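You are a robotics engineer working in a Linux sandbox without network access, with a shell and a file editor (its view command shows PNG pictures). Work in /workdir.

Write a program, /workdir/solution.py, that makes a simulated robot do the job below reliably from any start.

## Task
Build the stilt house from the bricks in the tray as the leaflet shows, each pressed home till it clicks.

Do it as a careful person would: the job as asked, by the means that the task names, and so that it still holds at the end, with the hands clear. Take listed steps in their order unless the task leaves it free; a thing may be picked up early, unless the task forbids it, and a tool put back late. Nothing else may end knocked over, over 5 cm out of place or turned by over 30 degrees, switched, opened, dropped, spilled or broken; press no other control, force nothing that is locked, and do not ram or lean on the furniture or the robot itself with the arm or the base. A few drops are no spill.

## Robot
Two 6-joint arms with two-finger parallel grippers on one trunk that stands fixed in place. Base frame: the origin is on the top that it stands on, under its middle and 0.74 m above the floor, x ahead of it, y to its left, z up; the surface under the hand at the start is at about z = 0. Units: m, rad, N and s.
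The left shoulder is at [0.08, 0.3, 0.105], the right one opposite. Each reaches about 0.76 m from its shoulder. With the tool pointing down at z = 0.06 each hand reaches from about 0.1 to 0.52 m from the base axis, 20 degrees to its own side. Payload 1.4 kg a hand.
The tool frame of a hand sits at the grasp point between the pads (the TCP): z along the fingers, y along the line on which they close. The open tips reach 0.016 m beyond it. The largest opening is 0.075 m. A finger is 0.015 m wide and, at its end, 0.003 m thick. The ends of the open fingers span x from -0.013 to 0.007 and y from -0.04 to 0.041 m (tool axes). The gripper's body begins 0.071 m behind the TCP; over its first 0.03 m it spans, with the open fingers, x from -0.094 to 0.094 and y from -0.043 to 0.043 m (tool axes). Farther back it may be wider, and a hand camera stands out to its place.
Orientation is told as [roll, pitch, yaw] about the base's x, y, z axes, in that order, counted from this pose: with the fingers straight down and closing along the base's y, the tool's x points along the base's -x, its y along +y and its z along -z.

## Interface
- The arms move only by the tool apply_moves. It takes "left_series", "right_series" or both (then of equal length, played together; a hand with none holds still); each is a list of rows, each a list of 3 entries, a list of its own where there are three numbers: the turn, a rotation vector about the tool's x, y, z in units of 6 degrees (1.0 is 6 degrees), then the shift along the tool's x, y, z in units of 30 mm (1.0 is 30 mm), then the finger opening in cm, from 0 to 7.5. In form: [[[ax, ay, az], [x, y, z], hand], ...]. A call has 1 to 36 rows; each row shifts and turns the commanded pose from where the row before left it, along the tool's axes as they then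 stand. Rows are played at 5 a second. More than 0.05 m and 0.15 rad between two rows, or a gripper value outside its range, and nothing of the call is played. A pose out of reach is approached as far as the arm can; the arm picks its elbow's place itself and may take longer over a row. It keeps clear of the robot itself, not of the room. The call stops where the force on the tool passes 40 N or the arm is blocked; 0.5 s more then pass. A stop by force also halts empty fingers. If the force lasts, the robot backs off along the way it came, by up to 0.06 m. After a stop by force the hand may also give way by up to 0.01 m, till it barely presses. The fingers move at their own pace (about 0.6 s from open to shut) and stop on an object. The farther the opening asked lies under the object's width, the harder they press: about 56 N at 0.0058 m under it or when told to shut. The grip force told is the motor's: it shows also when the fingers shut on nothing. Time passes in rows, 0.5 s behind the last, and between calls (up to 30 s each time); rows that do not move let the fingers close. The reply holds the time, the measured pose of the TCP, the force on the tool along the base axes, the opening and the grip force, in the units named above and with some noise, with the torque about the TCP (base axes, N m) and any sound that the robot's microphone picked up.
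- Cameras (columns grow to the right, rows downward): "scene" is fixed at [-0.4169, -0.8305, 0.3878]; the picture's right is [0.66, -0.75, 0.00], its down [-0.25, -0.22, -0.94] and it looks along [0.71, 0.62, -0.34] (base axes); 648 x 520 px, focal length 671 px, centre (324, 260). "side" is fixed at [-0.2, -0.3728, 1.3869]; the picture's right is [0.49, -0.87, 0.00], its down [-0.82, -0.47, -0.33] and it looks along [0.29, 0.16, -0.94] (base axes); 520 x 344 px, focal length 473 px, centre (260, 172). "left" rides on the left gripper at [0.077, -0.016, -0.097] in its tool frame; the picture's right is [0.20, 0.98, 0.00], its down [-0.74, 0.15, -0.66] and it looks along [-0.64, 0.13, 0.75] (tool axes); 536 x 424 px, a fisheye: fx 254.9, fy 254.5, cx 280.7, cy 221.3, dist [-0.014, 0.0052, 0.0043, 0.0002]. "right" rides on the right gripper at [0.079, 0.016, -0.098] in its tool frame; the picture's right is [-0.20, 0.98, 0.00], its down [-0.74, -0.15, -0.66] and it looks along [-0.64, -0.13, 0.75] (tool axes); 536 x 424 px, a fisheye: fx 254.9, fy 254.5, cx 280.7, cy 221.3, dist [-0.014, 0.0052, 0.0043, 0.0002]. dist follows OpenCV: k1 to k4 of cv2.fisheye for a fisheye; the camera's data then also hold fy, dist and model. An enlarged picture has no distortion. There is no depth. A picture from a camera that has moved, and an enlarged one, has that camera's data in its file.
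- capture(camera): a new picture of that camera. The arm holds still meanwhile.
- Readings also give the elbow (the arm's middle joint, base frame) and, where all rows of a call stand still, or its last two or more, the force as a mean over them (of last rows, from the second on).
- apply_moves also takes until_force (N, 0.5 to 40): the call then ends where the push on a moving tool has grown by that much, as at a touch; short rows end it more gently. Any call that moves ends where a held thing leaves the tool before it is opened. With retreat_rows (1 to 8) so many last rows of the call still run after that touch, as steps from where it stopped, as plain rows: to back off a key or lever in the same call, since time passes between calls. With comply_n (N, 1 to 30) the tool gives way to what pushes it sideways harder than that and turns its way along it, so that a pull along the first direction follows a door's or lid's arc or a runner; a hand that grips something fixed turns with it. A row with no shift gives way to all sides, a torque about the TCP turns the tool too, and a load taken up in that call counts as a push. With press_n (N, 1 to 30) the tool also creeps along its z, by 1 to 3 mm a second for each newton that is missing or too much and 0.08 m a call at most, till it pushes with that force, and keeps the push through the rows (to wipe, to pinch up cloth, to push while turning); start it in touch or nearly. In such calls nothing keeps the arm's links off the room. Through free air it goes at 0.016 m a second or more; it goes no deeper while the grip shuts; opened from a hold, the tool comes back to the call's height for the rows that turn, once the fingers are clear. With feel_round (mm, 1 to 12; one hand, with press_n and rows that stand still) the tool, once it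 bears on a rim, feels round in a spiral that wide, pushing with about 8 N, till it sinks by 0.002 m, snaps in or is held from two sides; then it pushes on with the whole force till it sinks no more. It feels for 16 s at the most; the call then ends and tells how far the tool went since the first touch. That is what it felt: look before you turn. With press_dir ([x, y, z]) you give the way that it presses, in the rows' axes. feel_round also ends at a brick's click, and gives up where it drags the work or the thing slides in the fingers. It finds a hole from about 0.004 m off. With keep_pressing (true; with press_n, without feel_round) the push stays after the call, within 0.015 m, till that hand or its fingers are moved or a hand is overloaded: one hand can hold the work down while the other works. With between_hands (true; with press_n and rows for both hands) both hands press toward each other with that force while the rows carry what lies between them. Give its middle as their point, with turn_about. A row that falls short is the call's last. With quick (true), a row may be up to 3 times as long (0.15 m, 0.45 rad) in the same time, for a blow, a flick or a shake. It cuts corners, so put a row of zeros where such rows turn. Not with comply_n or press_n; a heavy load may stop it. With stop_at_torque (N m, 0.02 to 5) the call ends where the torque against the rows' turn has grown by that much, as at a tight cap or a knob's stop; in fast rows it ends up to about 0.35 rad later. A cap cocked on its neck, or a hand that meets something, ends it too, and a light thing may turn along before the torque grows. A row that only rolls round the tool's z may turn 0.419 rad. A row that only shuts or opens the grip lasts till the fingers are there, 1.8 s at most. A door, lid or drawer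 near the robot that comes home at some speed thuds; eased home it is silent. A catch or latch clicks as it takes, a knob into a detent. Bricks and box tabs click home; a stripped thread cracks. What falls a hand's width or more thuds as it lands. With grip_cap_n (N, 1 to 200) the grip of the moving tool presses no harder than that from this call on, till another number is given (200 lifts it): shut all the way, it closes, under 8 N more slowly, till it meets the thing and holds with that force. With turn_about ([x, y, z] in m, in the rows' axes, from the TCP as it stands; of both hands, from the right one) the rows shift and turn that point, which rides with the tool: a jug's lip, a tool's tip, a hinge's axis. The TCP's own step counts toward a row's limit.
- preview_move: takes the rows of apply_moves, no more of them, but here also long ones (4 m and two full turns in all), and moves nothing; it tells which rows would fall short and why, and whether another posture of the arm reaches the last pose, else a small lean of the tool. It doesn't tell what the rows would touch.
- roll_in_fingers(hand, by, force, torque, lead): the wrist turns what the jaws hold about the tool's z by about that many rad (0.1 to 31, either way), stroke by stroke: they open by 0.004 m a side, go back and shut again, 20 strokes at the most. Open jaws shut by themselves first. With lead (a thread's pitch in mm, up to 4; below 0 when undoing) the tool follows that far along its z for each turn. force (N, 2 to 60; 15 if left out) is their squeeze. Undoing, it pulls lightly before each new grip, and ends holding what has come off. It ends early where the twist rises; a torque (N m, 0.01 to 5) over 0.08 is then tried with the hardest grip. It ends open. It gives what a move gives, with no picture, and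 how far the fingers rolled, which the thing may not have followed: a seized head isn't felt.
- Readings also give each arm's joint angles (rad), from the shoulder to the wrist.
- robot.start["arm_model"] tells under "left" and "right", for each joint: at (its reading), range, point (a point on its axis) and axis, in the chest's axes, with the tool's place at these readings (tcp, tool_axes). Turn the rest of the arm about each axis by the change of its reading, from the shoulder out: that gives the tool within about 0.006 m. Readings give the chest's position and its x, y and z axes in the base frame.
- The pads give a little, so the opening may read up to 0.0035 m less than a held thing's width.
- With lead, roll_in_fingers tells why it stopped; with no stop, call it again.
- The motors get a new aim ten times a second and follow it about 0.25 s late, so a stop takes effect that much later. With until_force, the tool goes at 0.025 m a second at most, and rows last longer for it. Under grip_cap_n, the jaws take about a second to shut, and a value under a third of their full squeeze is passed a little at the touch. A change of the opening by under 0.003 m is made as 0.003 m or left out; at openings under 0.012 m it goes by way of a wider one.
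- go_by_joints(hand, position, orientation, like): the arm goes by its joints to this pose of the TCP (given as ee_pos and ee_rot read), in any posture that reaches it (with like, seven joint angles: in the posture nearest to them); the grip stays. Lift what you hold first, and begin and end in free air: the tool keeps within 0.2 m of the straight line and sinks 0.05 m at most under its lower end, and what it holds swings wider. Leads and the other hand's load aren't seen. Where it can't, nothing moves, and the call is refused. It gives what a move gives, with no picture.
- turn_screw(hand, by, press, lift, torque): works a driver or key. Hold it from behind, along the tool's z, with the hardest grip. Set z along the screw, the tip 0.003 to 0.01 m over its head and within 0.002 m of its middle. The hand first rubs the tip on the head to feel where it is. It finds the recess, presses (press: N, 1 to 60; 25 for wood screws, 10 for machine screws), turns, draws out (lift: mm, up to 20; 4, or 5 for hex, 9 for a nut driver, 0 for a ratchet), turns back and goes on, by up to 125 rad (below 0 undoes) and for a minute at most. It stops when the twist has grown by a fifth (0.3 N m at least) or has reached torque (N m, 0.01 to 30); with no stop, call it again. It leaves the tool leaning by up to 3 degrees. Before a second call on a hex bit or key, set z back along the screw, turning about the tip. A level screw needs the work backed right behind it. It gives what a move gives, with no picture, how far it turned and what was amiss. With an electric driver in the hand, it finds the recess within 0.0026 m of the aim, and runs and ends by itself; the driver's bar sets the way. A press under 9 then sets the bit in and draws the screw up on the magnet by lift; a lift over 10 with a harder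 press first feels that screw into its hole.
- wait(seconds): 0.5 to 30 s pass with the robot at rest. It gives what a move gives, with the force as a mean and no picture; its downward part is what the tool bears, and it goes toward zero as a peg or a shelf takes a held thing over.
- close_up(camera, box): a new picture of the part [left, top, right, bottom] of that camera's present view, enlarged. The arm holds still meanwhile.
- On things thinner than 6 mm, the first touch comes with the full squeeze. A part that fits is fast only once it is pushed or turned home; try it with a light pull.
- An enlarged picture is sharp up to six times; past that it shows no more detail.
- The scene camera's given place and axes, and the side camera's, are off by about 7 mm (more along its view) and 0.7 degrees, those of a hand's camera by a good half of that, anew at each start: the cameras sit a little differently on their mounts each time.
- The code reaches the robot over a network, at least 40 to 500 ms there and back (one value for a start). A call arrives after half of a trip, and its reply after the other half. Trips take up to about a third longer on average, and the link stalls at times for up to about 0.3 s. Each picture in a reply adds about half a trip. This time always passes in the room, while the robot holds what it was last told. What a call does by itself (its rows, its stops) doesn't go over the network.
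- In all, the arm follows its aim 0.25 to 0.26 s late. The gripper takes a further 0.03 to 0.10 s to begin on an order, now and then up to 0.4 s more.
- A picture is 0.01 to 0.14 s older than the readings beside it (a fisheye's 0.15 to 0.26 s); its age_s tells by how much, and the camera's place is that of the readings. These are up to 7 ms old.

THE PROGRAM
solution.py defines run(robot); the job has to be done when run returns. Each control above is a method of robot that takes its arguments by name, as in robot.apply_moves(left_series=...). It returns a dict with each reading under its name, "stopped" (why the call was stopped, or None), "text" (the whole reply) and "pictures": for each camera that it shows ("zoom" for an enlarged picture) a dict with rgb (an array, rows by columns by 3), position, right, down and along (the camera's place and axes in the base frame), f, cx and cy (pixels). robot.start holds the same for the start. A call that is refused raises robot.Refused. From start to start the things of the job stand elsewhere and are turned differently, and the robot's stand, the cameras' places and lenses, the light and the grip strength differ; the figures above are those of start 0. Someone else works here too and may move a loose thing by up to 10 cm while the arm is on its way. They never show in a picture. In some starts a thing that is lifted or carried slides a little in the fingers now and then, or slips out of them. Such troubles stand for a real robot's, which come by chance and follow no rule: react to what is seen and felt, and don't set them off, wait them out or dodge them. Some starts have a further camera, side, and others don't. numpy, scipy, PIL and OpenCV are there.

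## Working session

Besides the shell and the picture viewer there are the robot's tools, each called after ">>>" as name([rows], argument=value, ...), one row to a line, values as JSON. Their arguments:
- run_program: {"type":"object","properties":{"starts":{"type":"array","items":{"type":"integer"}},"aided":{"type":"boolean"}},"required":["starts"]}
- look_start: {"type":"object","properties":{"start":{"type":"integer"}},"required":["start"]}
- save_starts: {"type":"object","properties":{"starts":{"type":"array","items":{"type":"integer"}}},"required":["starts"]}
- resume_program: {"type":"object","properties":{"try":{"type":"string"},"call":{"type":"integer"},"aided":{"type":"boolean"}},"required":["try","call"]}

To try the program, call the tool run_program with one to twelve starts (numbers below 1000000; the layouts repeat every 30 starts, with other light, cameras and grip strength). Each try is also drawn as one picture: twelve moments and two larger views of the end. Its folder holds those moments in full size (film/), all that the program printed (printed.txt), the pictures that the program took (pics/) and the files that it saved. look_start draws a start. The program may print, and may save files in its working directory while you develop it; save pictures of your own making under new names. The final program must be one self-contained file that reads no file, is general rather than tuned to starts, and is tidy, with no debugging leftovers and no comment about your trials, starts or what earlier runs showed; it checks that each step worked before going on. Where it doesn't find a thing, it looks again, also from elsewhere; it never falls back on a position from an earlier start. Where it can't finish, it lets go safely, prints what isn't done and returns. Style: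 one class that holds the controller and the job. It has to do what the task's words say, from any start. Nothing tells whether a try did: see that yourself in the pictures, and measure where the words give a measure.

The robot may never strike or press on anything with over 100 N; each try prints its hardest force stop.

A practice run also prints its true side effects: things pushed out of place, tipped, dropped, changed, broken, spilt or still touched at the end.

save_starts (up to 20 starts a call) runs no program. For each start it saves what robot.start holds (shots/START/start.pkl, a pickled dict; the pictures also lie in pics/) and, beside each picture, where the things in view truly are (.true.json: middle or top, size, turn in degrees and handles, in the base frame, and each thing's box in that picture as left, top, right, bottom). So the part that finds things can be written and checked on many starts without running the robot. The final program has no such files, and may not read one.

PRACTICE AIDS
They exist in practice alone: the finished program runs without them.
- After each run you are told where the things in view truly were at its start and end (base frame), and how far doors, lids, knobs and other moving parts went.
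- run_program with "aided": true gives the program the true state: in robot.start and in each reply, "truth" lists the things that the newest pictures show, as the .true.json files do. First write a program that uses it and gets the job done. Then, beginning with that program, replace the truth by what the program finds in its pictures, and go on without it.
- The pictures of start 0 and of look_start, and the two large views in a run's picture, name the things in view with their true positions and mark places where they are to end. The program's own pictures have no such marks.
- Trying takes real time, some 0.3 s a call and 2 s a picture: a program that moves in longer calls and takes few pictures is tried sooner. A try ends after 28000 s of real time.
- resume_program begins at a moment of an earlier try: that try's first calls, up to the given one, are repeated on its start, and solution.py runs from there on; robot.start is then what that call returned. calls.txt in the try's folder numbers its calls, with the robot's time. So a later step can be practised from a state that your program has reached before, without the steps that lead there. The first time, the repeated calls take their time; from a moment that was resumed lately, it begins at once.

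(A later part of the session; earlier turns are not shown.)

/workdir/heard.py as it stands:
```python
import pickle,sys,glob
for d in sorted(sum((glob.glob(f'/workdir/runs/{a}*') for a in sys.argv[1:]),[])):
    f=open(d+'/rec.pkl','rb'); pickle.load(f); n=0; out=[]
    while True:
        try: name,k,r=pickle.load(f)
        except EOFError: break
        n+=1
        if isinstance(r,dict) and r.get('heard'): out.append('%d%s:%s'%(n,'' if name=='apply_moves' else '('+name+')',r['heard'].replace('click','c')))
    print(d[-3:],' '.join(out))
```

```bash
cd /workdir && cat job.py
```

```text
from plan import *

# Poses for looking round: bearing from the arm's foot (toward the middle), distance, height and outward lean.
SURVEY = [(-55, 0.2, 0.15, 0), (0, 0.2, 0.15, 0), (55, 0.2, 0.15, 0), (42, 0.3, 0.18, 15), (0, 0.3, 0.18, 15), (-45, 0.3, 0.18, 15)]
FAR_SURVEY = [(bearing, 0.42, 0.2, 38) for bearing in (-60, -30, 0, 30)] + [(85, 0.18, 0.16, 0), (-95, 0.2, 0.16, 0)]
# Views of the base plate for learning an arm's errors: distance, roll, outward lean and sideward lean.
LESSONS = [(0.23, 0, 0, 0), (0.22, 70, 0, 0), (0.25, 20, 25, 15), (0.22, -70, 0, 0), (0.2, -15, -8, -12)]
# A turn of three joints that leaves the fingertips nearly where they are.
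SWING = np.array([0.022, 0, 0, 0, 0.04, 0.045])
DROP = 0.018
MOST_AIM = np.repeat((0.03, 0.006), 3)
ON_HOUSE = (0.004, 0.004, 0.03, 0.01, 0.01, 0.003)


class Builder(Planner):
    # ------------------------------------------------------------ getting about

    def polar(self, arm, degrees, distance, height, lean):
        turn = rz(arm.side * np.radians(degrees))
        return joints_for(arm, pose(turn @ ry(-np.radians(lean)) @ DOWN, foot(arm.side) + turn @ (distance, 0, height)))

    def routes(self, arm, goal):
        """Postures by which to go from here to a goal, the simplest first."""
        def raised(q, rise):
            return [self.above(arm, true_tool(arm.side, q, arm.errors), rise)] if rise else []

        ends, near = (arm.q, goal), self.polar(arm, 0, 0.19, 0.17, 5)
        for rise, draw_in in ((0, 0), (0.025, 0), (0.05, 0), (0.08, 0), (0, 1), (0.04, 1), (0.12, 0), (0.08, 1)):
            a, b = (raised(q, rise) + [np.r_[q[0], near[1:5], q[5]]] * draw_in for q in ends)
            yield a + b[::-1]
        for i in range(400):
            a, b = (raised(q, 0.03 * (i % 2)) for q in ends)
            via = self.random.uniform(np.minimum(*ends), np.maximum(*ends)) + self.random.normal(0, 0.15 + i / 1500, 6)
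            if joint_room(via) > 0.03:
                yield a + [via] + b

    def travel(self, arm, goal):
        """Go to a posture through free air, over or round what stands in the way."""
        solids = self.things() + [(CLUTTER, EYE)]
        need = min(0.009, self.room(arm, arm.q, solids), self.room(arm, goal, solids)) - 0.0015
        for route in self.routes(arm, goal):
            ways = list(map(sweep, [arm.q] + route, route + [goal]))
            if all(self.room(arm, q, solids) > need for way in [route] + ways for q in way):
                return self.follow(arm, ways, hold=1)
        raise RuntimeError("there is no free way")

    def column(self, arm, T, aside=(0, 0, 0)):
        """Postures from T up to where the hand can travel; they give way to one side as they rise."""
        solids, way = self.things() + [(CLUTTER, EYE)], []
        for rise in np.arange(0, 0.17, 0.005):
            way.append(self.above(arm, shift(*np.multiply(aside, min(2.5, rise / DROP))) @ T, rise))
            if rise > DROP and self.room(arm, way[-1], solids) > 0.009:
                break
        return np.array(way)

    def rise(self, arm, aside=(0, 0, 0)):
        self.follow(arm, [self.column(arm, self.tool(arm), aside)], pace=0.5, hold=1)

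    def park(self, arm):
        goal = self.polar(arm, *SURVEY[0])
        if np.abs(goal - arm.q).max() > 0.2:
            self.travel(arm, goal)

    def use(self, arm):
        """Get the other arm out of this one's way."""
        self.park(self.left if arm is self.right else self.right)

    def viewpoint(self, arm, point, distance, roll=0, lean=0, sideward=0):
        """A posture from which the camera sees a point clear of the fingers, as near to the asked one as can be."""
        solids = self.things() + [(CLUTTER, EYE)]
        for away in distance + np.arange(0, 0.25, 0.04):
            for more in sorted(range(-24, 46, 6), key=abs):
                R = rz(bearing(arm, point)) @ ry(-np.radians(lean + more)) @ rx(np.radians(sideward)) @ rz(np.radians(roll)) @ DOWN
                q = self.posture(arm, pose(R, point - R @ (away * np.array([-0.29, 0, 0.957]) + arm.mount[:3, 3])))
                if q is not None and self.room(arm, q, solids, 0.03) > 0.02:
                    return q
        raise RuntimeError("a place can't be seen")

    def way_down(self, arm, T):
        """How to come down to T with nothing brushed and every joint kept running: a sideward start and a swing."""
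        goal, solids, ways = self.above(arm, T, 0), self.things(), []
        upward = np.clip((self.above(arm, T, DROP) - goal) / 0.01, -1, 1)
        for turn in heading(self.base) + np.arange(8) * np.pi / 4:
            aside = 0.005 * rz(turn)[:, 0]
            for sign in (1, -1):
                run = self.above(arm, shift(*aside) @ T, DROP) + sign * SWING - goal
                rooms = [self.room(arm, goal + part * run, solids, 0.004) for part in (1, 0.7, 0.4, 0.2)]
                running = np.minimum(np.abs(run) / 0.025, 1) + 1.5 * np.minimum(0, np.sign(run) * upward)
                ways.append(NS(aside=aside, run=run, merit=running.sum() + 1000 * sum(rooms) + 3000 * min(0, *rooms)))
        return max(ways, key=lambda way: way.merit)

    def descend(self, arm, T, down, deeper=0):
        """Come down to T, and straight on, in one even move in which friction holds each joint back by a known amount."""
        goal, lifted = self.above(arm, T, 0), self.above(arm, self.tool(arm), 0.004)
        if self.tool(arm)[2, 3] > T[2, 3]:
            lifted = arm.q
        back = np.vstack([line(arm.side, arm.q, lifted), line(arm.side, lifted, goal + down.run)])
        rest = np.linspace(goal, self.above(arm, T, -deeper), 3 + int(deeper / 0.008))[1:]
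        self.follow(arm, [back], 0.6, 1, [goal + part * down.run for part in (0.95, 0.62, 0.3, 0.06)] + list(rest))

    def rehearse(self, arm, T, down):
        """Come down to a pose in free air till the arm's friction is known well enough to hit it."""
        for _ in range(3):
            self.descend(arm, T, down)
            off = gap(T, self.tool(arm))
            log('   rehearse', off * 1e3)
            if norm(off[3:]) < 0.009:
                self.learn_lag(arm)
            if norm(off[3:]) < 0.002 and norm(off[:3]) < 0.015:
                return

    def push(self, arm, T, point, force):
        """Hold the tool at T while it pushes down through a point in the room."""
        q = self.above(arm, T, 0)
        lead = force * leverage(arm.side, q, apply(inverse(T), point)) * GIVE
        arm.lean = arm.lag.mean(0) + np.clip(lead / 0.02, -1, 1) * np.ptp(arm.lag, axis=0) / 2
        self.play(arm, [*np.linspace(arm.command, q + lead + arm.lean, 4)[1:], q + lead + arm.lean])
        log('   push', force, self.reply.get('heard'), self.reply[arm.name + '_ft_force'], self.reply[arm.name + '_torque'], 'tilt', gap(T, self.tool(arm)) * 1e3)
        return self.reply[arm.name + "_ft_force"][2]

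    # ------------------------------------------------------------ getting ready

    def tour(self, arm, stops):
        """Go to each of these poses for looking round that can be reached."""
        self.use(arm)
        arm.opening = 0
        for stop in stops:
            with suppress(RuntimeError):
                self.travel(arm, self.polar(arm, *stop))
                yield

    def sight_base(self, arm):
        """Find the bare base plate from here: the view and the fit."""
        wide = self.snapshot(arm)
        for _, rough in green_patches(wide)[:2]:
            view = self.look(arm, rough[:3, 3], 0.115) or wide
            for outline, guess in green_patches(view)[:1]:
                guess = fit_outline(view, SHAPES["green"], outline, guess)
                fit = self.fit(view, self.built[:1], guess, [0.04] * 3 + [0.01] * 3, 0.005, depths=(-0.03, -0.015, 0, 0.015, 0.03))
                log('   sight %.2f' % fit.score, (fit.T[:3, 3] * 1e3).round(), gap(guess, fit.T) * 1e3)
                overlay('sight', fit)
                if fit.score > 0.38:
                    return view, fit
        raise RuntimeError("the base plate can't be seen")

    def learn_arm(self, arm, point):
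        """Learn an arm's errors from views of the base plate, which lies near a point."""
        base, arm.opening, arm.sightings = self.base, 0.075, []
        for lesson in LESSONS if arm is self.right else LESSONS[::2]:
            with suppress(RuntimeError):
                self.travel(arm, self.viewpoint(arm, point, *lesson))
                view, fit = self.sight_base(arm)
                if base is None or arm is self.right and norm((fit.T - base)[:2, 3]) > 0.025:
                    base, arm.sightings = pose(rz(heading(fit.T)), (*fit.T[:2, 3], TRAY)), []
                T = min(alike(SHAPES["green"], fit.T), key=lambda T: norm(gap(base, T)[:3]))
                arm.sightings.append((view.q, inverse(view.camera) @ T))
                base = self.calibrate(arm, base, 0.05 if arm is self.right else 1e-4)
                point = base[:3, 3]
        log('errors', arm.name, len(arm.sightings), (arm.errors * 1e3).round(1), point * 1e3)
        if arm is self.right:
            self.base = base

    def find_house(self, arm):
        """Look for the house from above, round where it was."""
        self.use(arm)
        for distance, roll in ((0.24, 0), (0.3, 50), (0.34, -50)):
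            with suppress(RuntimeError):
                self.travel(arm, self.viewpoint(arm, self.base[:3, 3], distance, roll))
                view, held = self.snapshot(arm), self.carried(arm)
                green = [on_level(view, outline, 0.01)[:, :2] for outline in blobs(greens(view, held + [(LEAFLET, self.tray)]), 100)]
                green = [points for points in green if norm(points.mean(0) - self.base[:2, 3]) < 0.18]
                middle = cv2.minAreaRect(np.vstack(green).astype(np.float32))[0] if green else self.base[:2, 3]
                view = self.look(arm, (*middle, 0.02), 0.14) or view
                turns = np.arange(0, 2 * np.pi / (1 if self.built[1:] else 4), np.radians(3))
                fit = self.fit(view, self.built, pose(rz(heading(self.base)), (*middle, TRAY)), ON_HOUSE, 0.03, turns, held)
                log('   house %.2f' % fit.score, gap(self.base, fit.T) * 1e3)
                overlay('house', fit)
                if fit.score > 0.35:
                    self.base = levelled(fit.T)
                    return
        raise RuntimeError("the house can't be found")

    def look_round(self, arms, stops):
        for arm in arms:
            for _ in self.tour(arm, stops):
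                self.scan(arm)
        log('parts', [(p.kind, *(p.T[:2, 3] * 1e3).round().astype(int).tolist(), round(float(p.score), 2), round(float(p.T[2, 2]))) for p in self.parts])

    def get_ready(self):
        pictures = []
        for arm in self.arms[::-1]:
            self.use(arm)
            for stop in SURVEY:
                self.travel(arm, self.polar(arm, *stop))
                if self.find_mount(arm) > 0.5:
                    break
            pictures += [(arm, self.snapshot(arm).picture) for _ in self.tour(arm, SURVEY)]
        seen = [guess[:3, 3] for picture in pictures for _, guess in green_patches(self.view_of(*picture))[:1]]
        for point in sorted(seen, key=lambda p: sum(min(norm(p - other), 0.05) for other in seen)):
            if len(self.right.sightings) < 3:
                self.learn_arm(self.right, point)
        if self.base is None:
            raise RuntimeError("the base plate can't be found")
        self.tray = find_tray([self.view_of(*picture) for picture in pictures], self.base[:3, 3])
        for _ in range(3):
            point = self.base[:3, 3]
            self.use(self.left)
            self.learn_arm(self.left, point)
            self.find_house(self.right)
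            if norm(self.base[:3, 3] - point) < 0.008:
                break
        self.tray = find_tray([self.view_of(*picture) for picture in pictures], self.base[:3, 3])
        log('tray', self.tray[:2, 3] * 1e3, np.degrees(heading(self.tray)))
        self.look_round(self.arms[::-1], SURVEY)
        self.choose_front()

    # ------------------------------------------------------------ taking and setting down

    def locate(self, arm, part, reach):
        """Find a loose part exactly from close by."""
        rest = pose(part.T[:3, :3], (0, 0, part.T[2, 3] - lowest(part.shape, part.T)))
        guess = part.T @ inverse(rest)
        view = self.look(arm, apply(part.T, part.shape.centre), norm(part.shape.half) + reach + 0.018)
        fit = self.fit(view, [(part.shape, rest)], guess, (0.002, 0.002, 0.1, 0.02, 0.02, 0.002), reach,
                       np.radians((-5, 0, 5)), self.house() + self.loose(part)) if view else NS(score=0)
        if fit.score < 0.25:
            log('   lost %.2f' % fit.score)
            self.parts = [other for other in self.parts if other is not part]
            raise RuntimeError(f"the {part.kind} part isn't where it was")
        log('   locate %.2f' % fit.score, gap(guess, fit.T) * 1e3)
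        overlay('locate', fit)
        part.T = levelled(fit.T @ rest) if upright(part.T) else fit.T @ rest

    def take(self, plan):
        arm, part, grip = plan.arm, plan.part, plan.grip
        self.use(arm)
        arm.opening = plan.opening
        self.travel(arm, self.column(arm, part.T @ grip.T)[-1])
        self.scan(arm, 0.3)
        if not any(other is part for other in self.parts):
            raise RuntimeError(f"the {part.kind} part has gone")
        self.locate(arm, part, 0.014)
        how = self.way_to_take(arm, part, grip)
        if not how:
            raise RuntimeError(f"the {part.kind} part can't be taken that way")
        arm.opening = how.opening
        self.follow(arm, [line(arm.side, arm.q, self.above(arm, part.T @ grip.T, 0.025))], pace=0.6, hold=1)
        self.locate(arm, part, 0.01)
        T = part.T @ grip.T
        clear = apply(part.T, part.shape.corners)[:, 2].max() + 0.003 - apply(T, (0, 0, TIP))[2]
        over, deeper = shift(z=clear) @ T, clear
        down = self.way_down(arm, over)
        self.rehearse(arm, over, down)
        for _ in range(3):
            self.descend(arm, over, down, deeper)
            off = gap(self.tool(arm), T)
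            log('   at grip', off * 1e3)
            if abs(off[5]) < 0.0014 and abs(off[3]) < 0.0025:
                break
            if abs(off[5]) > 0.006:
                raise RuntimeError(f"the fingers don't get down to the {part.kind} part")
            deeper += 0.7 * off[5]
        self.grip(arm, 0)
        log('   width %.1f of %.1f' % (arm.width * 1e3, grip.width * 1e3), self.reply[arm.name + '_grasp_force'])
        if abs(arm.width + 0.001 - grip.width) > 0.003:
            self.grip(arm, how.opening)
            raise RuntimeError(f"the {part.kind} part isn't between the fingers")
        taken = nudge(off * (0, 1, 0, 1, 0, 1)) @ inverse(grip.T)
        arm.held = NS(part=part, kind=part.kind, shape=part.shape, T=taken, taken=taken, width=grip.width, farther=0)
        self.parts = [other for other in self.parts if other is not part]
        self.rise(arm)

    def holds(self, arm):
        return bool(arm.held and abs(arm.width + 0.001 - arm.held.width) < 0.003)

    def carried(self, arm):
        return [(arm.held.shape, self.tool(arm) @ arm.held.T)] if arm.held else []

    def check_held(self, arm, view):
        """Find how the held part sits in the fingers."""
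        held = arm.held
        if not self.holds(arm):
            raise RuntimeError(f"the {held.kind} part has slipped out")
        roll = 0.03 if held.shape.window else 0.004
        fit = self.fit(view, [(held.shape, held.taken)], view.tool, (roll, 0.1, 0.01, 0.01, 0.002, 0.01), 0.008, others=self.house())
        if fit.score < 0.2:
            raise RuntimeError(f"the {held.kind} part can't be seen in the fingers")
        slid = gap(view.tool, fit.T)
        if abs(slid[1]) * np.ptp(apply(held.taken, held.shape.corners)[:, 0]) < 0.002:
            fit.T = refine([(fit.patch, fit.edges)], fit.T, view.tool, (roll / 2, 0.001, 0.003, 0.01, 0.002, 0.01), (2, 2)).T
        held.T = inverse(view.tool) @ fit.T @ held.taken
        held.ray = apply(held.T, held.shape.centre) - arm.mount[:3, 3]
        held.T = shift(*held.ray * held.farther) @ held.T
        log('   held %.2f' % fit.score, np.r_[slid[:3], gap(view.tool, fit.T)[3:]] * 1e3)
        overlay('held', fit)

    def let_go(self, arm, opening):
        """Open the fingers and draw them up; if something stops them, they first rise with the least gap."""
        width, arm.held = arm.held.width, None
        self.grip(arm, opening)
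        if arm.width < opening - 0.0015:
            log('   wedged', arm.width)
            self.grip(arm, width + 0.0004)
            self.follow(arm, [line(arm.side, arm.q, self.above(arm, self.tool(arm), 0.005))], pace=0.2, hold=1)
            self.grip(arm, opening)
        self.rise(arm)

    def set_down(self, plan):
        arm, held = plan.arm, plan.arm.held
        self.travel(arm, self.column(arm, plan.spot @ inverse(held.T))[-1])
        with suppress(RuntimeError):
            self.check_held(arm, self.look(arm, apply(self.tool(arm) @ held.T, held.shape.centre), 0.07))
        if not self.holds(arm):
            raise RuntimeError(f"the {held.kind} part has slipped out")
        T = shift(z=0.003) @ plan.spot @ inverse(held.T)
        self.descend(arm, T, self.way_down(arm, T), 0.005)
        held.part.T = settled(held.shape, plan.spot)
        self.parts.append(held.part)
        self.let_go(arm, plan.release)

    # ------------------------------------------------------------ building

    def fit_house(self, view, centre, radius, reach, others=()):
        """Find the house round a point of it; tells whether it is there."""
        for turns, wide in (((0,), reach), (np.radians(np.arange(-12, 13, 3)), 0.025)):
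            fit = self.fit(view, self.built, levelled(self.base), ON_HOUSE, wide, turns, others, centre, radius)
            if fit.score > 0.33:
                break
        fit.moved = gap(self.base, fit.T)[2:] * 1e3
        if fit.score > 0.27:
            self.base = fit.T
        return fit

    def measure(self, arm, place, reach=0.004, anew=False):
        """The turn and shift by which the held part is off its place; anew also finds how it sits in the fingers."""
        held = arm.held
        if not self.holds(arm):
            raise RuntimeError(f"the {held.kind} part has slipped out")
        centre = (apply(self.base @ place, (0, 0, 0)) + apply(self.tool(arm) @ held.T, held.shape.centre)) / 2
        radius = max(0.06, norm(held.shape.half) + 0.025)
        view = self.look(arm, centre, radius + 0.008)
        if anew:
            self.check_held(arm, view)
        house = self.fit_house(view, centre, radius, reach, [(held.shape, view.tool @ held.T)])
        overlay('measure', house)
        if house.score <= 0.27:
            raise RuntimeError("the house isn't where it was")
        off = gap(self.base @ place, view.tool @ held.T)
        log('   measure %.2f' % house.score, 'off', off * 1e3, 'level %.1f' % (self.level(held.shape, place, off) * 1e3), 'F%.0f' % self.reply[arm.name + '_ft_force'][2], 'house', house.moved)
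        return off

    def studs_under(self, shape, place):
        """The feet of the studs that a part at its place sits on, in its frame."""
        studs = np.vstack([apply(inverse(place) @ T, np.c_[s.studs, np.full(len(s.studs), s.height)]) for s, T in self.built])
        return studs[(np.abs(studs) < (*shape.half, 0.001)).all(1)]

    def level(self, shape, place, off):
        """How high a part that is off its place by so much is over the tops of its studs."""
        return apply(nudge(off), self.studs_under(shape, place))[:, 2].min() - STUD_HEIGHT

    def press_held(self, arm, place):
        """Push the held part with growing force for as long as it sinks over its studs; tells whether it is home."""
        base, held = self.base, arm.held
        T, seat = base @ place @ shift(z=0.001) @ inverse(held.T), apply(base @ place, self.studs_under(held.shape, place).mean(0))
        for force in FORCES:
            felt = self.push(arm, T, seat, force)
            if "click" in self.sounds:
                break
            level = self.level(held.shape, place, self.measure(arm, place))
            if felt > HARDEST or force > FORCES[0] and level > -0.0008:
                break
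        self.push(arm, T, seat, 0)
        self.base = base
        return "click" in self.sounds or level < -0.003 and self.measure(arm, place, anew=True)[5] < 0.002

    def press_with_tips(self, arm, shape, way, point):
        """Press a part that sits on its studs with the fingertips, over a point of it."""
        R = way.grip.T[:3, :3]
        top = (0.003, 0, 0.0175) if shape is SHAPES["red"] else (*(shape.studs.mean(0) if shape.slope else point[:2]), shape.height + STUD_HEIGHT)
        T = self.base @ way.place @ pose(R, top - TIP * R[:, 2])
        self.grip(arm, 0 if shape.window and abs(R[1, 1]) > 0.5 else 0.013)
        self.descend(arm, shift(z=0.004) @ T, self.way_down(arm, shift(z=0.004) @ T), 0.004)
        self.sounds = []
        for force in FORCES[1:]:
            if self.push(arm, T, apply(self.base @ way.place, top), force) > HARDEST or self.sounds:
                break
        self.push(arm, T, apply(self.base @ way.place, top), 0)
        self.rise(arm)

    def inspect(self, arm, shape, place):
        """How high a part that has been let go stands over its place; it is far if it isn't there."""
        centre, radius = apply(self.base @ place, shape.centre), max(0.06, norm(shape.half) + 0.025)
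        view = self.look(arm, centre, radius + 0.015)
        house = self.fit_house(view, centre, radius, 0.007)
        fit = self.fit(view, [(shape, EYE)], self.base @ place, (0.01, 0.01, 0.005, 0.001, 0.001, 0.003), 0.004, others=self.house()[:-1])
        log('   inspect %.2f %.2f' % (fit.score, house.score), gap(self.base @ place, fit.T) * 1e3, 'house', house.moved)
        overlay('inspect', fit, house)
        return gap(self.base @ place, fit.T)[5] if fit.score > 0.3 else 1.0

    def insert(self, way):
        """Set the held part on its studs, anew till it is over them, and push it in.

        Each landing shows how the aim has to be mended; one that rests on the studs also shows
        how far the part is from the camera, which a picture tells least well.
        """
        arm, held, place = way.arm, way.arm.held, way.place

        def tool_at(height, aim=np.zeros(6)):
            return self.base @ place @ shift(z=height) @ nudge(aim) @ inverse(held.T)

        down, span = self.way_down(arm, tool_at(0.005)), norm(held.shape.studs).max()
        self.travel(arm, self.column(arm, tool_at(0.005), down.aside)[-1])
        self.measure(arm, place, 0.012, anew=True)
        if min(clearance(self.hand_at(arm, tool_at(0), width), self.house()) for width in (held.width, way.opening)) < -0.0008:
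            raise RuntimeError(f"the {held.kind} part sits badly in the fingers")
        self.rehearse(arm, tool_at(0.009), down)
        self.measure(arm, place)
        self.sounds, aim, doubt, weight = [], np.zeros(6), 0.001, 4
        soft = leverage(arm.side, arm.q, (0, 0, TIP)) ** 2 @ GIVE
        for tries in range(24):
            self.descend(arm, tool_at(0.005, aim), down, 0.0006 + weight * soft)
            landed = gap(self.base @ place, self.tool(arm) @ held.T)
            off = self.measure(arm, place)
            level, miss = self.level(held.shape, place, off), norm(off[3:5]) + abs(off[2]) * span
            if level < 0.004:
                aim = np.clip(aim - max(0.4, 0.8 - 0.2 * tries) * landed * (0, 0, 1, 1, 1, 0), -MOST_AIM, MOST_AIM)
            weight = np.clip(weight + (1.5 if level > 0.0003 + doubt else -0.5), 4, 7)
            hopeful = "click" in self.sounds or level < -0.0002 - doubt or level < 0.0015 and miss < 0.0004 + doubt
            if hopeful and self.press_held(arm, place):
                return
            if abs(level) < 0.0014:
                step = -(1 if doubt > 0.0005 else 0.5) * level / (self.tool(arm)[2, :3] @ held.ray)
                held.T, held.farther, doubt = shift(*held.ray * step) @ held.T, held.farther + step, 0.0003
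            if hopeful or level > 0.004 or tries % 8 == 7:
                self.rise(arm, down.aside)
                self.measure(arm, place, anew=True)
        raise RuntimeError(f"the {held.kind} part doesn't go in")

    def set_in(self, way):
        arm, held = way.arm, way.arm.held
        point = self.studs_under(held.shape, way.place).mean(0)
        self.insert(way)
        self.built.append((held.shape, way.place))
        self.let_go(arm, way.opening)
        for _ in range(3):
            height = self.inspect(arm, held.shape, way.place)
            if self.sounds == ["click"] or height > 0.005:
                break
            self.press_with_tips(arm, held.shape, way, point)
        self.base = levelled(self.base)
        log('SET', held.kind, self.sounds, height)
        if self.sounds != ["click"] and height > 0.0015:
            self.built.pop()
            raise RuntimeError(f"the {held.kind} part hasn't stayed in its place")

    def put_away(self, arm):
        """Set the held part, if there is one, down at a free spot."""
        held = arm.held
        if not held:
            return
        held.part.T = self.tool(arm) @ held.T
        grip = NS(T=inverse(held.T), width=held.width, on_studs=False)
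        rest = settled(held.shape, held.part.T)
        rest = shift(*-apply(rest, held.shape.centre)[:2], -lowest(held.shape, rest)) @ rest
        plan = self.plan_move(held.part, [NS(arm=arm, grip=grip, rest=rest, opening=0, cost=0)])
        if not plan:
            raise RuntimeError("there is no room to set a part down")
        self.set_down(plan)

    def get_clear(self, arm):
        """Get the hand up from where a step has failed."""
        if not self.holds(arm):
            arm.held = None
        if self.room(arm, arm.q, self.things() + [(CLUTTER, EYE)]) < 0.006:
            self.rise(arm)

    def recover(self, arm):
        """After a failed step: get the hand clear and empty, and see how things stand where it was."""
        point = self.tool(arm)[:3, 3] * (1, 1, 0)
        self.get_clear(arm)
        self.find_house(self.right)
        if not self.built[1:]:
            self.choose_front()
        self.use(arm)
        self.put_away(arm)
        arm.opening = 0
        for roll in (0, 60):
            self.travel(arm, self.viewpoint(arm, point, 0.2, roll))
            self.scan(arm)

    def add(self, kind, place):
        """Try, again and again, to get one part into its place; tells whether it is there."""
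        searches, arm, failed, self.doubt = [SURVEY, FAR_SURVEY, SURVEY], self.right, False, 0
        for _ in range(14):
            try:
                if failed or arm.held:
                    failed = False
                    self.recover(arm)
                plan = self.plan_step(kind, place) or len(searches) < 3 and self.plan_clearing(kind, place)
                log('PLAN', kind, plan and (plan.part.kind, plan.arm.name, 'direct' if plan.way else plan.spot[:2, 3] * 1e3, plan.part.T[:2, 3] * 1e3, round(plan.cost, 1), 'lean %.0f' % np.degrees(np.arccos(-plan.grip.T[2, 2]))))
                if plan:
                    arm = plan.arm
                    self.take(plan)
                    if plan.way:
                        self.set_in(plan.way)
                        return True
                    self.set_down(plan)
                elif searches:
                    self.look_round(self.arms[::-1], searches.pop(0))
                else:
                    break
            except (RuntimeError, self.robot.Refused) as trouble:
                log('TROUBLE', trouble, self.reply['stopped'], self.reply.get('heard'))
                failed, self.doubt = True, self.doubt + 0.5
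        return False

    def finish(self):
        """Leave both hands empty and clear of the work."""
        for arm in self.arms:
            for step in [self.get_clear, self.put_away] * 2 + [self.get_clear, self.park]:
                with suppress(RuntimeError, self.robot.Refused):
                    step(arm)

    def build(self):
        try:
            self.get_ready()
        except (RuntimeError, self.robot.Refused) as trouble:
            print("The house isn't begun:", trouble)
            return self.finish()
        self.go_on()

    def go_on(self):
        for kind, place in HOUSE[len(self.built) - 1:]:
            log('STEP', len(self.built), self)
            if not self.add(kind, place):
                break
        self.finish()
        left_over = [kind for kind, _ in HOUSE[len(self.built) - 1:]]
        print("Not built in: " + ", ".join(left_over) if left_over else "The house is built.")
```

```bash
cd /workdir && cat see.py plan.py && cat devrun.py devlog.py ms.sh sh.py
```

```text
from body import *

KINDS = list(SHAPES)
# The house as the leaflet shows it, step by step: kind, the middle's column and row on the base
# (columns from the left, rows from the back), the height in plates and the quarter turns.
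STEPS = [("brown", 1.5, 0.5, 0, 0), ("brown", 5.5, 0.5, 0, 0), ("brown", 1.5, 4.5, 0, 0), ("brown", 5.5, 4.5, 0, 0),
         ("beige", 2, 2.5, 3, 1), ("beige", 5, 2.5, 3, 1),
         ("white", 3.5, 0, 4, 0), ("white", 3.5, 3, 4, 0),
         ("yellow", 1, 1.5, 4, 1), ("yellow", 6, 1.5, 4, 1),
         ("red", 2, 1.5, 10, 2), ("red", 5, 1.5, 10, 0),
         ("black", 3.5, 1.5, 13, 1), ("grey", 3.5, 6.5, 0, 3), ("blue", 6.5, 6.5, 0, 0)]
HOUSE = [(kind, pose(rz(turns * np.pi / 2), ((column - 3.5) * PITCH, (3.5 - row) * PITCH, (1 + level) * PLATE)))
         for kind, column, row, level, turns in STEPS]
LYING = (0.004, 0.004, 0.1, 0.03, 0.03, 0.002)


class Seer(Controller):
    def __init__(self, robot):
        super().__init__(robot)
        self.base = self.tray = None
        self.built = [(SHAPES["green"], EYE)]
        self.parts, self.doubt = [], 0

    def snapshot(self, arm):
        return self.view_of(arm, self.robot.capture(camera=arm.name)["pictures"][arm.name])

    def floor(self, point):
        """The height of the tray or the table at a point."""
        return TRAY if (np.abs(apply(inverse(self.tray), point)[:2]) < TRAY_HALF).all() else 0.0

    def house(self):
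        return [] if self.base is None else placed(self.built, self.base)

    def loose(self, but=None):
        return [(part.shape, part.T) for part in self.parts if part is not but]

    def missing(self, kind):
        wanted = [k for k, _ in HOUSE[len(self.built) - 1:]].count(kind)
        return wanted - [part.kind for part in self.parts].count(kind)

    def scan(self, arm, farthest=0.42):
        """Look round from here: forget the loose parts that have gone and find those that are not known."""
        view = self.snapshot(arm)
        free = usable(view, self.house() + ROBOT + [(LEAFLET, self.tray)])
        names = colour_names(view, free)

        def share(part):
            """How much of a part is in view, and how much of that has its colour."""
            away = norm(part.T[:3, 3] - view.camera[:3, 3])
            nearer = [(shape, T) for shape, T in self.loose(part) if norm(T[:3, 3] - view.camera[:3, 3]) < away]
            area = cover(view, [(part.shape, part.T)]) > 0
            seen = names[area & (free > cover(view, nearer))] == KINDS.index(part.kind)
            return len(seen) / (area.sum() + 1) * (away < farthest), seen.sum() / (len(seen) + 1)

        def stays(part):
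            seen, same = share(part)
            return seen < 0.6 or same > 0.2 or self.fit(view, [(part.shape, EYE)], part.T, LYING, 0.014).score > 0.3

        self.parts = list(filter(stays, self.parts))
        for kind in ("red", "blue", "yellow", "brown", "black", "grey", "beige", "white"):
            shape, mask = SHAPES[kind], (names == KINDS.index(kind)) & (free > 0)
            for _ in range(8):
                known = cv2.dilate(cover(view, self.loose()), np.ones((7, 7), np.uint8))
                outlines = blobs(mask & (known == 0), 120)
                if not outlines:
                    break
                blob = cv2.fillPoly(0 * free, outlines[:1], 1) > 0
                centre = on_level(view, np.argwhere(blob).mean(0)[::-1], TRAY + 0.6 * shape.height)[0]
                size = blob.sum() / (cover(view, [(shape, shift(*centre[:2]))]).sum() + 1)
                spread = norm(on_level(view, outlines[0], centre[2]) - centre).max() - norm(shape.half)
                part = None
                if 0.3 < size < 4 and spread < 0.07 and norm(centre - view.camera[:3, 3]) < farthest:
                    part = self.identify(arm, view, kind, centre, 0.012 + np.clip(max(spread, 0.03 - 0.04 * size), 0, 0.03))
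                part and log('      blob',kind,(centre*1e3).round(),'size %.2f spread %.3f'%(size,spread),part and ('%.2f'%part.score,part.T[2,2].round(1),np.round(share(part),2)))
                if part and part.score > 0.25 and share(part)[0] > 0.6 and share(part)[1] > 0.4:
                    self.parts = [p for p in self.parts if norm(p.T[:3, 3] - part.T[:3, 3]) > 0.014] + [part]
                else:
                    mask &= ~blob

    def identify(self, arm, view, kind, centre, reach):
        """The likeliest pose of a part of this kind near a point."""
        shape, fits = SHAPES[kind], []
        view = self.look(arm, centre, norm(shape.half) + reach + 0.015) or view
        for rest in shape.rests:
            turns = np.arange(0, 2 * np.pi / (1 if fits else shape.turns), np.radians(9))
            fits.append((self.fit(view, [(shape, rest)], shift(*centre[:2], self.floor(centre)), LYING, reach, turns,
                                  self.house() + self.loose()), rest))
            if fits[0][0].score > 0.4 or self.missing(kind) <= 0:
                break
        fit, rest = max(fits, key=lambda f: (f[0].score - 0.18) * f[0].count)
        return NS(kind=kind, shape=shape, T=fit.T @ rest, score=fit.score)
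from see import *

TABLE = box((-1, 2), (-2, 2), (-0.1, 0))
# Loose parts may stand anywhere below this; hands travel above it.
CLUTTER = box((-1, 2), (-2, 2), (-0.1, 0.046))
FORCES, HARDEST = (6, 12, 18, 24, 29, 33), 33.5


def hand_pose(point, low, turn, lean):
    """The tool's pose with its pads over a point and its tips at a height, leaning toward its camera."""
    R = rz(turn) @ ry(-lean) @ DOWN
    tip = np.r_[point[:2] + 0.005 * R[:2, 2], low + 0.0065 * abs(np.sin(lean))]
    return pose(R, tip - TIP * R[:, 2])


def stud_grip(shape, along, turn, lean, cost):
    """A grip across a plate's rows of studs, which needs no room beside the plate."""
    T = hand_pose(np.array([along, 0]), PLATE + 0.0016, turn, np.radians(lean))
    return NS(T=T, width=2 * (shape.studs[-1, 1] + STUD_RADIUS), cost=cost + abs(lean) / 30, on_studs=True)


def building_grips(kind):
    """The ways to hold a part while it is pressed home: the tool's pose in its frame, the width and a cost."""
    shape, grips = SHAPES[kind], []

    def add(across, x, low, cost, leans=(0, 14)):
        for turn in (0, np.pi):
            for lean in leans:
                T = hand_pose(np.array([x, 0]), low, turn + np.pi / 2 * (across == "x"), np.radians(lean))
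                grips.append(NS(T=T, width=2 * shape.half[int(across == "y")], cost=cost + abs(lean) / 30, on_studs=False))

    if kind in ("brown", "blue"):
        for across in "xy":
            add(across, 0, 0.0095, 0, (0, 14, 27))
    elif kind == "grey":
        add("y", -0.004, 0.0085, 0)
        add("y", 0.001, 0.0085, 0, (27,))
    elif kind == "red":
        add("y", 0.003, 0.003, 0)
    elif shape.window:
        add("y", 0, shape.height - 0.01, 0)
        add("x", 0, shape.height - 0.012, 0.8)
    else:
        add("y", 0, 0.0015, 0)
        grips += [stud_grip(shape, 0, turn, 0, 1.5) for turn in (0, np.pi)]
    return grips


def carrying_grips(part):
    """The ways to take up a part as it lies, in the same form."""
    shape, grips = part.shape, []
    centre, corners = apply(part.T, shape.centre), apply(part.T, shape.corners)
    floor, top = corners[:, 2].min(), corners[:, 2].max() - STUD_HEIGHT * upright(part.T)
    low = floor + max(0.0015, (top - floor - 0.011) * (0.3 if shape.slope else 1))
    for axis in (0, 1):
        if abs(part.T[2, axis]) > 0.2 or shape.half[axis] > 0.033:
            continue
        turn = np.arctan2(part.T[1, axis], part.T[0, axis]) - np.pi / 2
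        way = rz(turn)[:, 0]
        room = max(0, np.ptp(corners @ way) / 2 - 0.01)
        for along in {a for a in (0, 0.005, -0.005, 0.018, -0.018, room, -room) if abs(a) <= room}:
            for lean in (0, 15, -15, 30, -25, 44) if upright(part.T) else (38, 44, 50, -32, -38, -44):
                for flip in (0, np.pi):
                    T = hand_pose(centre + along * way, 0.0015 + floor if shape.slope and axis == 0 else low, turn + flip, np.radians(lean))
                    cost = 25 * abs(along) + abs(lean) / 40 + 0.3 * (shape.half[axis] > 0.03) + 0.5 * (shape.slope and axis == 0)
                    grips.append(NS(T=inverse(part.T) @ T, width=2 * shape.half[axis], cost=cost, on_studs=False))
    if upright(part.T) and shape.height == PLATE:
        for along in (0, PITCH, -PITCH):
            grips += [stud_grip(shape, along, turn, lean, 2 + 25 * abs(along)) for turn in (0, np.pi) for lean in (0, 14, -14)]
    return sorted(grips, key=lambda grip: grip.cost)


def better_rests(part, grip):
    """The poses over the origin in which a part in this grip can be let go, to end upright or nearer to it."""
    if upright(part.T):
        return [EYE]
    axis, poses = grip.T[:3, 1], []
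    for rest in (T for rest in part.shape.rests for T in alike(part.shape, rest)):
        if rest[2, 2] > part.T[2, 2] + 0.5 and abs(rest[2, :3] @ axis) < 0.1:
            for short in (0, 0.2, -0.2):
                T = rest @ pose(rotation(short * axis))
                T = shift(*-apply(T, part.shape.centre)[:2], -lowest(part.shape, T)) @ T
                if -(T @ grip.T)[2, 2] > 0.55 and apply(T @ grip.T, [(-0.094, 0, -0.046), (0.1, 0, -0.085)])[:, 2].min() > 0.004:
                    poses.append(T)
                    break
    return poses


def cheapest(plans):
    return min(filter(None, plans), key=lambda plan: plan.cost, default=None)


def bearing(arm, point):
    """The direction of a point from an arm's foot."""
    return np.arctan2(*(point - foot(arm.side))[1::-1])


class Planner(Seer):
    # ------------------------------------------------------------ planning

    def fixtures(self):
        return ROBOT + [(shape, self.tray) for shape in RIMS + [LEAFLET] if self.tray is not None]

    def things(self, but=None):
        """All that a hand has to keep clear of, except the table and the tray's floor."""
        return self.fixtures() + self.house() + self.loose(but)

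    def posture(self, arm, T, room=0.05):
        """The posture for a tool pose if the arm has room to spare there."""
        if joint_room(backward(arm.side, T)) > room - 0.2:
            q = joints_for(arm, T)
            if joint_room(q) > room:
                return q

    def above(self, arm, T, rise):
        """The posture with the tool raised over T; it leans outward where the wrist can't keep it as it is."""
        T, tilt = shift(z=rise) @ T, rotation(-0.015 * rz(bearing(arm, T[:3, 3]))[:, 1])
        for _ in range(50):
            q = self.posture(arm, T, 0.03)
            if q is not None:
                return q
            T = pose(tilt @ T[:3, :3], T[:3, 3])
        raise RuntimeError("a place is out of reach")

    def hand_at(self, arm, T, opening):
        """Balls that stand for the hand."""
        return moved_balls(T, arm.points[:, :4] + np.outer(arm.points[:, 4], (0, opening / 2, 0, 0)))

    def room(self, arm, q, solids, enough=0.015):
        """How far the hand and what it holds are from solids at a posture."""
        tool, held = true_tool(arm.side, q, arm.errors), arm.held
        balls = self.hand_at(arm, tool, held.width if held else max(arm.width, arm.opening))
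        if held:
            balls = np.vstack([balls, moved_balls(tool @ held.T, outline_points(held.shape))])
        return clearance(balls, solids, enough)

    def reach(self, arm, T, width, solids, gaps, floor=0):
        """How the empty hand can be at T round a thing of this width: the opening and a cost, or None."""
        q = self.posture(arm, T)
        if q is None or self.posture(arm, shift(z=0.008) @ T, 0.03) is None:
            return None
        if clearance(self.hand_at(arm, T, width), solids + [(TABLE, shift(z=floor))], 0.004) < 0.0007:
            return None
        gaps = np.minimum(gaps, (0.075 - width) / 2)
        rooms = [min(g, clearance(self.hand_at(arm, T, width + 2 * g), solids, 0.006)) for g in gaps]
        best = int(np.argmax(rooms))
        if rooms[best] < 0.0009:
            return None
        cost = 0.003 / rooms[best] + 0.08 / joint_room(q) + 0.2 * abs(q[5]) + 100 * max(0, 0.015 - own_room(arm.side, q))
        return NS(q=q, opening=width + 2 * gaps[best], cost=cost + self.doubt * self.random.random())

    def ways_in(self, arm, kind, place, built, base, others):
        """The good grips with which an arm can set a part into its place, each with the part's pose there."""
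        ways, house = [], placed(built, base)
        for grip in building_grips(kind):
            for T in alike(SHAPES[kind], place):
                tool = base @ T @ grip.T
                how = self.reach(arm, tool, grip.width, self.fixtures() + house + others,
                                 (0.0017,) if grip.on_studs else (0.005, 0.0035, 0.002))
                if how:
                    eye = inverse(tool @ arm.mount)
                    points = apply(eye @ base @ T, SHAPES[kind].corners)
                    blind = np.any([hidden(shape, eye @ P, points) for shape, P in house], 0).mean()
                    pushing = how.q + HARDEST * leverage(arm.side, how.q, (0, 0, TIP)) * GIVE
                    tight = 150 * max(0, 0.015 - own_room(arm.side, pushing)) + 40 * max(0, 0.03 - joint_room(pushing))
                    cost = grip.cost + how.cost + 4 * blind + 10 * (blind > 0.5) + tight
                    ways.append(NS(arm=arm, grip=grip, place=T, opening=how.opening, cost=cost))
        ways.sort(key=lambda way: way.cost)
        return [way for way in ways if way.cost < ways[0].cost + 1.5]

    def choose_front(self):
        """Turn the plan on the square base so that every step is within easy reach."""
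        def cost(base):
            built, total = self.built[:1], 0
            for kind, place in HOUSE:
                ways = self.ways_in(self.right, kind, place, built, base, [])
                total, built = total + (ways[0].cost if ways else 30), built + [(SHAPES[kind], place)]
            return total

        self.base = min(alike(SHAPES["green"], self.base), key=cost)

    def way_to_take(self, arm, part, grip, T=None):
        T, gaps = part.T if T is None else T, (0.004, 0.003) if grip.on_studs else (0.007, 0.005, 0.0035, 0.0025)
        return self.reach(arm, T @ grip.T, grip.width, self.things(part), gaps, lowest(part.shape, T))

    def plan_direct(self, parts, ways):
        """The best part to take and set in at once: the part, the way in and the opening for taking it."""
        plans = []
        for part in parts:
            for way in ways if upright(part.T) else ():
                how = self.way_to_take(way.arm, part, way.grip)
                if how:
                    plans.append(NS(part=part, arm=way.arm, grip=way.grip, way=way, opening=how.opening, cost=way.cost + how.cost))
        return cheapest(plans)

    def free_spots(self, part, shunned):
        """Points in and before the tray where a part has room, the roomiest and nearest first."""
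        solids, spots = self.things(part), []
        for point in apply(self.tray, [(x, y, 0) for x in np.arange(-0.25, 0.12, 0.02) for y in np.arange(-0.35, 0.36, 0.02)]):
            point[2] = self.floor(point)
            room = clearance(np.array([np.r_[point[:2], point[2] + 0.002, 0]]), solids, 0.09)
            room = min(room, clearance(np.array([np.r_[point[:2], TRAY + 0.002, 0.025]]), self.house() + shunned, 0.09))
            if room > part.shape.half.min() + 0.008 and point[0] > 0.11:
                spots.append((norm(point - part.T[:3, 3]) * 2 - 20 * min(room - norm(part.shape.half), 0.02) + 0.3 * (point[2] == 0), point))
        return [point for _, point in sorted(spots, key=lambda spot: spot[0])]

    def ways_to_carry(self, part):
        """The best few ways for each arm to take a part up, each with a pose in which it can be let go."""
        takes = []
        for arm in self.arms:
            found = (NS(arm=arm, grip=grip, rest=rest, opening=how.opening, cost=grip.cost + how.cost + 0.5 * (arm is self.left) - 3 * rest[2, 2])
                     for grip in carrying_grips(part) for rest in better_rests(part, grip)
                     for how in [self.way_to_take(arm, part, grip)] if how)
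            takes += islice(found, 8)
        return sorted(takes, key=lambda take: take.cost)

    def plan_move(self, part, takes, ways=(), shunned=()):
        """How to set a part down elsewhere, if need be so that one of these ways in can take it from there."""
        outline, solids, plans = outline_points(part.shape), self.things(part), []
        for point in self.free_spots(part, list(shunned)) if takes else ():
            for turn in np.arange(0, 2 * np.pi, np.pi / 6):
                spot = pose(rz(turn), point)
                handy = [take for take in takes if joint_room(backward(take.arm.side, spot @ take.rest @ take.grip.T)) > 0.05]
                if not handy or ways and not any(joint_room(backward(way.arm.side, spot @ way.grip.T)) > 0.1 for way in ways):
                    continue
                if clearance(moved_balls(spot @ handy[0].rest, outline), solids) < 0.009:
                    continue
                after = [way.cost + how.cost for way in ways[:4] for how in [self.way_to_take(way.arm, part, way.grip, spot)] if how]
                for take in handy if after or not ways else ():
                    there = self.way_to_take(take.arm, part, take.grip, spot @ take.rest)
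                    if there:
                        plans.append(NS(part=part, arm=take.arm, grip=take.grip, way=None, opening=take.opening, spot=spot @ take.rest,
                                        release=there.opening, cost=take.cost + there.cost + min(after, default=0)))
                        break
            if len(plans) > 15:
                break
        return cheapest(plans)

    def ways_for(self, kind, place):
        return (self.ways_in(self.right, kind, place, self.built, self.base, self.loose())
                or self.ways_in(self.left, kind, place, self.built, self.base, self.loose()))

    def plan_step(self, kind, place):
        """What to do next for a step: set a part in, or else set it down where and as it can be taken better."""
        ways, parts = self.ways_for(kind, place), [part for part in self.parts if part.kind == kind]
        return ways and (self.plan_direct(parts, ways)
                         or cheapest(self.plan_move(part, self.ways_to_carry(part), ways) for part in parts if upright(part.T))
                         or cheapest(self.plan_move(part, self.ways_to_carry(part)) for part in parts if not upright(part.T)))

    def plan_clearing(self, kind, place):
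        """How to move a part that stands in the way of a step."""
        points = [part.T[:3, 3] for part in self.parts if part.kind == kind]
        if points and not self.ways_for(kind, place):
            points = [(self.base @ place)[:3, 3]]
        pairs = [(norm((part.T[:3, 3] - point)[:2]) - norm(part.shape.half), part, point) for part in self.parts for point in points]
        for away, part, point in sorted(pairs, key=lambda pair: pair[0]):
            if away < 0.09 and norm(part.T[:3, 3] - point) > 0:
                plan = self.plan_move(part, self.ways_to_carry(part), shunned=[(drum(*point[:2], 0.08, (0, 0.1)), EYE)])
                if plan:
                    return plan
import sys; sys.path.insert(0,'/workdir')
import os; os.environ['OMP_NUM_THREADS']=os.environ['OPENBLAS_NUM_THREADS']='1'
from job import *; import dev, devlog, traceback, glob, pickle
cv2.setNumThreads(1)
def state_for(start):
    c=[]
    for f in glob.glob('/workdir/runs/*/log.txt'):
        for l in open(f):
            w=l.split()
            if len(w)==5 and w[3]=='STEP' and abs(float(w[1])-start['clock'])<3:
                p=f[:-7]+'state_%s.pkl'%w[0]
                if os.path.exists(p):
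                    q=pickle.load(open(p,'rb'))['right'].q
                    c.append((round(float(norm(q-np.delete(start['right_joint angles'],2))),2),p))
    return min(c)[1]
def job(c): c.go_on()
def run(robot):
    r=dev.Rec(robot); devlog.H.update(file=dev.LOG,robot=r,draw=dev.overlay)
    try:
        if robot.start['clock']>5:
            p=state_for(robot.start); log('RESUME',p)
            c=Builder.__new__(Builder); c.robot=r; job(devlog.restore(c,p))
        else: Builder(r).build()
    except BaseException: log(traceback.format_exc())
    log('END')
"""development-only logging; build.py drops every line that holds log( or overlay("""
import time, pickle
H = dict(file=None, robot=None, draw=None)
def log(*a):
    if H['file']:
        r = H['robot']
        if a[0] == 'STEP':
            pickle.dump({k: v for k, v in a[2].__dict__.items() if k != 'robot'}, open('state_%d.pkl' % r.n, 'wb')); a = a[:2]
        print('%4d %4.0f %3.0f' % (r.n, r.clock, time.process_time()), *a, file=H['file'], flush=True)
def overlay(name, *fits):
    if H['draw']: H['draw']('%04d_%s' % (H['robot'].n, name), *fits)
def restore(c, path):
    import geo
    c.__dict__.update(pickle.load(open(path, 'rb')))
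    c.__dict__.setdefault('sounds', []); c.__dict__.setdefault('doubt', 0)
    c.__dict__.setdefault('random', geo.np.random.default_rng(0))
    import see
    c.built = [(geo.SHAPES[k], T) for k, (s, T) in zip(['green'] + [k for k, _ in see.HOUSE], c.built)]
    for p in c.parts: p.shape = geo.SHAPES[p.kind]
    return c
#!/bin/bash
# ms.sh run a b : compact measure/push log
python3 - $1 $2 $3 <<'P'
import sys,re,os
for l in open(f'/workdir/runs/{sys.argv[1]}/log.txt'):
    w=l.split()
    if not w or not w[0].isdigit() or not int(sys.argv[2])<=int(w[0])<=int(sys.argv[3]): continue
    l=' '.join(w[3:])
    if re.search(os.environ.get('X','blob|sight|push 0 |^parts|STEP|^width'),l): continue
    G=[[float(x) for x in re.findall(r'-?[\d.]+',g)] for g in re.findall(r'\[([-\d., ]+)\]',l)]
    f=lambda v,k:' '.join(('%.0f' if i<k else '%.1f')%x for i,x in enumerate(v))
    if w[3]=='measure' and 'level' in l: l='m %s %s L%s %s'%(w[4][1:],f(G[0],3),*l.split('level')[1].split()[:2])+(' | h '+f(G[1],1) if os.environ.get('H') else '')
    elif w[3]=='measure': l='m %s %s off %s | slid %s'%(w[4][1:],w[5][1:],f(G[0],3),f(G[1],1))
    elif w[3]=='push': l='push %s %s F%.0f'%(w[4],w[5] if w[5]!='None' else '',G[0][2])
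    elif w[3] in('locate','at','house','held','inspect'): l=' '.join(w[3:5])+' '+f(G[0],3)
    elif w[3]=='rehearse': l='reh '+f(G[0],3)
    print(w[0],l.replace(' None','').replace('array','').replace('np.float64','')[:140])
P
"""sh.py run n1 n2 ... : recorded pictures (numbers) or overlay files (names) side by side -> v/a.jpg"""
from rec import *; import sys,glob
run=sys.argv[1]; start,calls=load(run); ims=[]
for a in sys.argv[2:]:
    if a.isdigit():
        im=gam(pic(calls,int(a))['rgb'],.65); im=cv2.resize(im,(int(500*im.shape[1]/im.shape[0]),500)); cv2.putText(im,a,(4,20),0,.7,(0,255,255),2)
    else: im=cv2.imread(glob.glob(f'/workdir/runs/{run}/*{a[1:]}_*.jpg')[0])
    ims.append(im)
rows=[[]]
for im in ims:
    if sum(i.shape[1] for i in rows[-1])+im.shape[1]>1650: rows.append([])
    rows[-1].append(im)
rows=[np.hstack(r) for r in rows]; W=max(r.shape[1] for r in rows)
cv2.imwrite('/workdir/v/a.jpg',np.vstack([np.pad(r,((0,0),(0,W-r.shape[1]),(0,0))) for r in rows]))
```

```bash
cd /workdir && cat runs/025_start*/log.txt; python3 heard.py 019 | cut -c1-900
```

```text
still (0, 0, 0) (0, 0, 0) None [ 411.5 -143.8   31.5] [  2.  33. -19.] [-0.4, -0.5, 16.5]
diag (0, 0, 0) (3, 3, 0) None [ 411.2 -143.2   31.3] [  2.  33. -17.] [2.9, -0.4, 16.2]
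diag (0, 0, 0) (-6, -6, 0) None [ 412.3 -145.3   31.3] [  2.  33. -23.] [-2.8, -2.0, 14.1]
diag (0, 0, 0) (6, 6, 0) None [ 411.3 -143.2   31.5] [  2.  33. -18.] [2.8, -1.0, 16.3]
diag (0, 0, 0) (-3, -3, 0) None [ 411.6 -143.7   31.5] [  2.  33. -19.] [-0.1, -0.8, 15.5]
diag (0, 0, 0) (3, -3, 0) None [ 411.6 -144.8   31.3] [  5.  29. -21.] [4.1, 1.7, 18.3]
diag (0, 0, 0) (-6, 6, 0) click [ 411.6 -143.2   31.2] [  0.  42. -19.] [-3.6, -2.5, 15.3]
diag (0, 0, 0) (6, -6, 0) None [ 411.5 -144.3   31.4] [  5.  30. -21.] [4.7, 0.9, 18.2]
diag (0, 0, 0) (-3, 3, 0) pop [ 411.4 -143.9   31.3] [  5.  30. -19.] [-2.3, -1.3, 14.5]
yaw (0, 0, 30) (0, 0, 0) None [ 411.3 -143.9   31.3] [  5.  29. -23.] [-1.5, -2.3, 14.2]
yaw (0, 0, -60) (0, 0, 0) None [ 411.1 -143.6   31.3] [  6.  30. -16.] [-3.1, -0.8, 14.7]
yaw (0, 0, 30) (0, 0, 0) click [ 411.1 -143.5   31.2] [  5.  31. -18.] [-3.2, -1.0, 14.1]
diag (0, 0, 0) (6, 6, 0) None [ 411.  -142.7   31.3] [  5.  30. -17.] [2.5, -2.0, 16.4]
diag (0, 0, 0) (-12, -12, 0) None [ 412.5 -145.4   31.1] [ -2.  44. -23.] [-6.1, -1.1, 13.4]
diag (0, 0, 0) (6, 6, 0) None [ 411.6 -143.5   31.3] [  0.  43. -17.] [1.9, -0.2, 16.1]
diag (0, 0, 0) (6, -6, 0) pop [ 411.4 -145.1   31.5] [  9.  21. -21.] [4.5, 2.5, 18.3]
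diag (0, 0, 0) (-12, 12, 0) click [ 411.8 -142.8   31.4] [ -4.  50. -17.] [-5.1, -3.3, 14.3]
diag (0, 0, 0) (6, -6, 0) None [ 411.5 -143.2   31.2] [ -1.  44. -18.] [3.6, -0.4, 16.3]
press (0, 0, 0) (0, 0, 12) None [ 411.3 -143.5   30.9] [  3.  33. -17.] [4.6, 0.6, 22.3]
ease (0, 0, 0) (0, 0, -12) None [ 411.4 -143.6   31.3] [  4.  33. -19.] [-1.7, -0.8, 14.8]
106 149:c 262:c 300:c 667:c 711:c 778:c 809:c 861:c 900:c 988:c 1038:c 1171:c 1444:c 1513:c
107 373:c 605:c 715:c, pop 723:c 776:c 832:c 931:c 975:c 1021:c 1068:c
108 156:c 213:c 247:c 276:c 306:c 359:c 383:c 409:c 490:c 539:c 583:c
109 148:c 239:c 240:pop 247:c 277:c 319:c 354:c 391:c 425:c 499:c 550:c 614:c 666:c 708:c 812:c
110 138:c 170:c 214:c 249:c 284:c 327:c 403:c 471:c 538:c
111 152:c 186:c 221:c 289:c 318:c 372:c 492:c 574:c 635:c 688:c 731:c 759:c
112 152:c 192:c 223:c 249:c 294:c 372:pop 447:pop 561:pop
113 145:c 279:c 308:c 344:c 372:c 424:c 462:c
115 154:c 211:c 247:c 288:c 325:c 379:c
116 170:c 227:c 255:c 351:c 382:c
117 165:c 202:c 243:c 288:c 321:c
118 137:c 175:c 224:c 314:c 355:c 441:c 473:c
```

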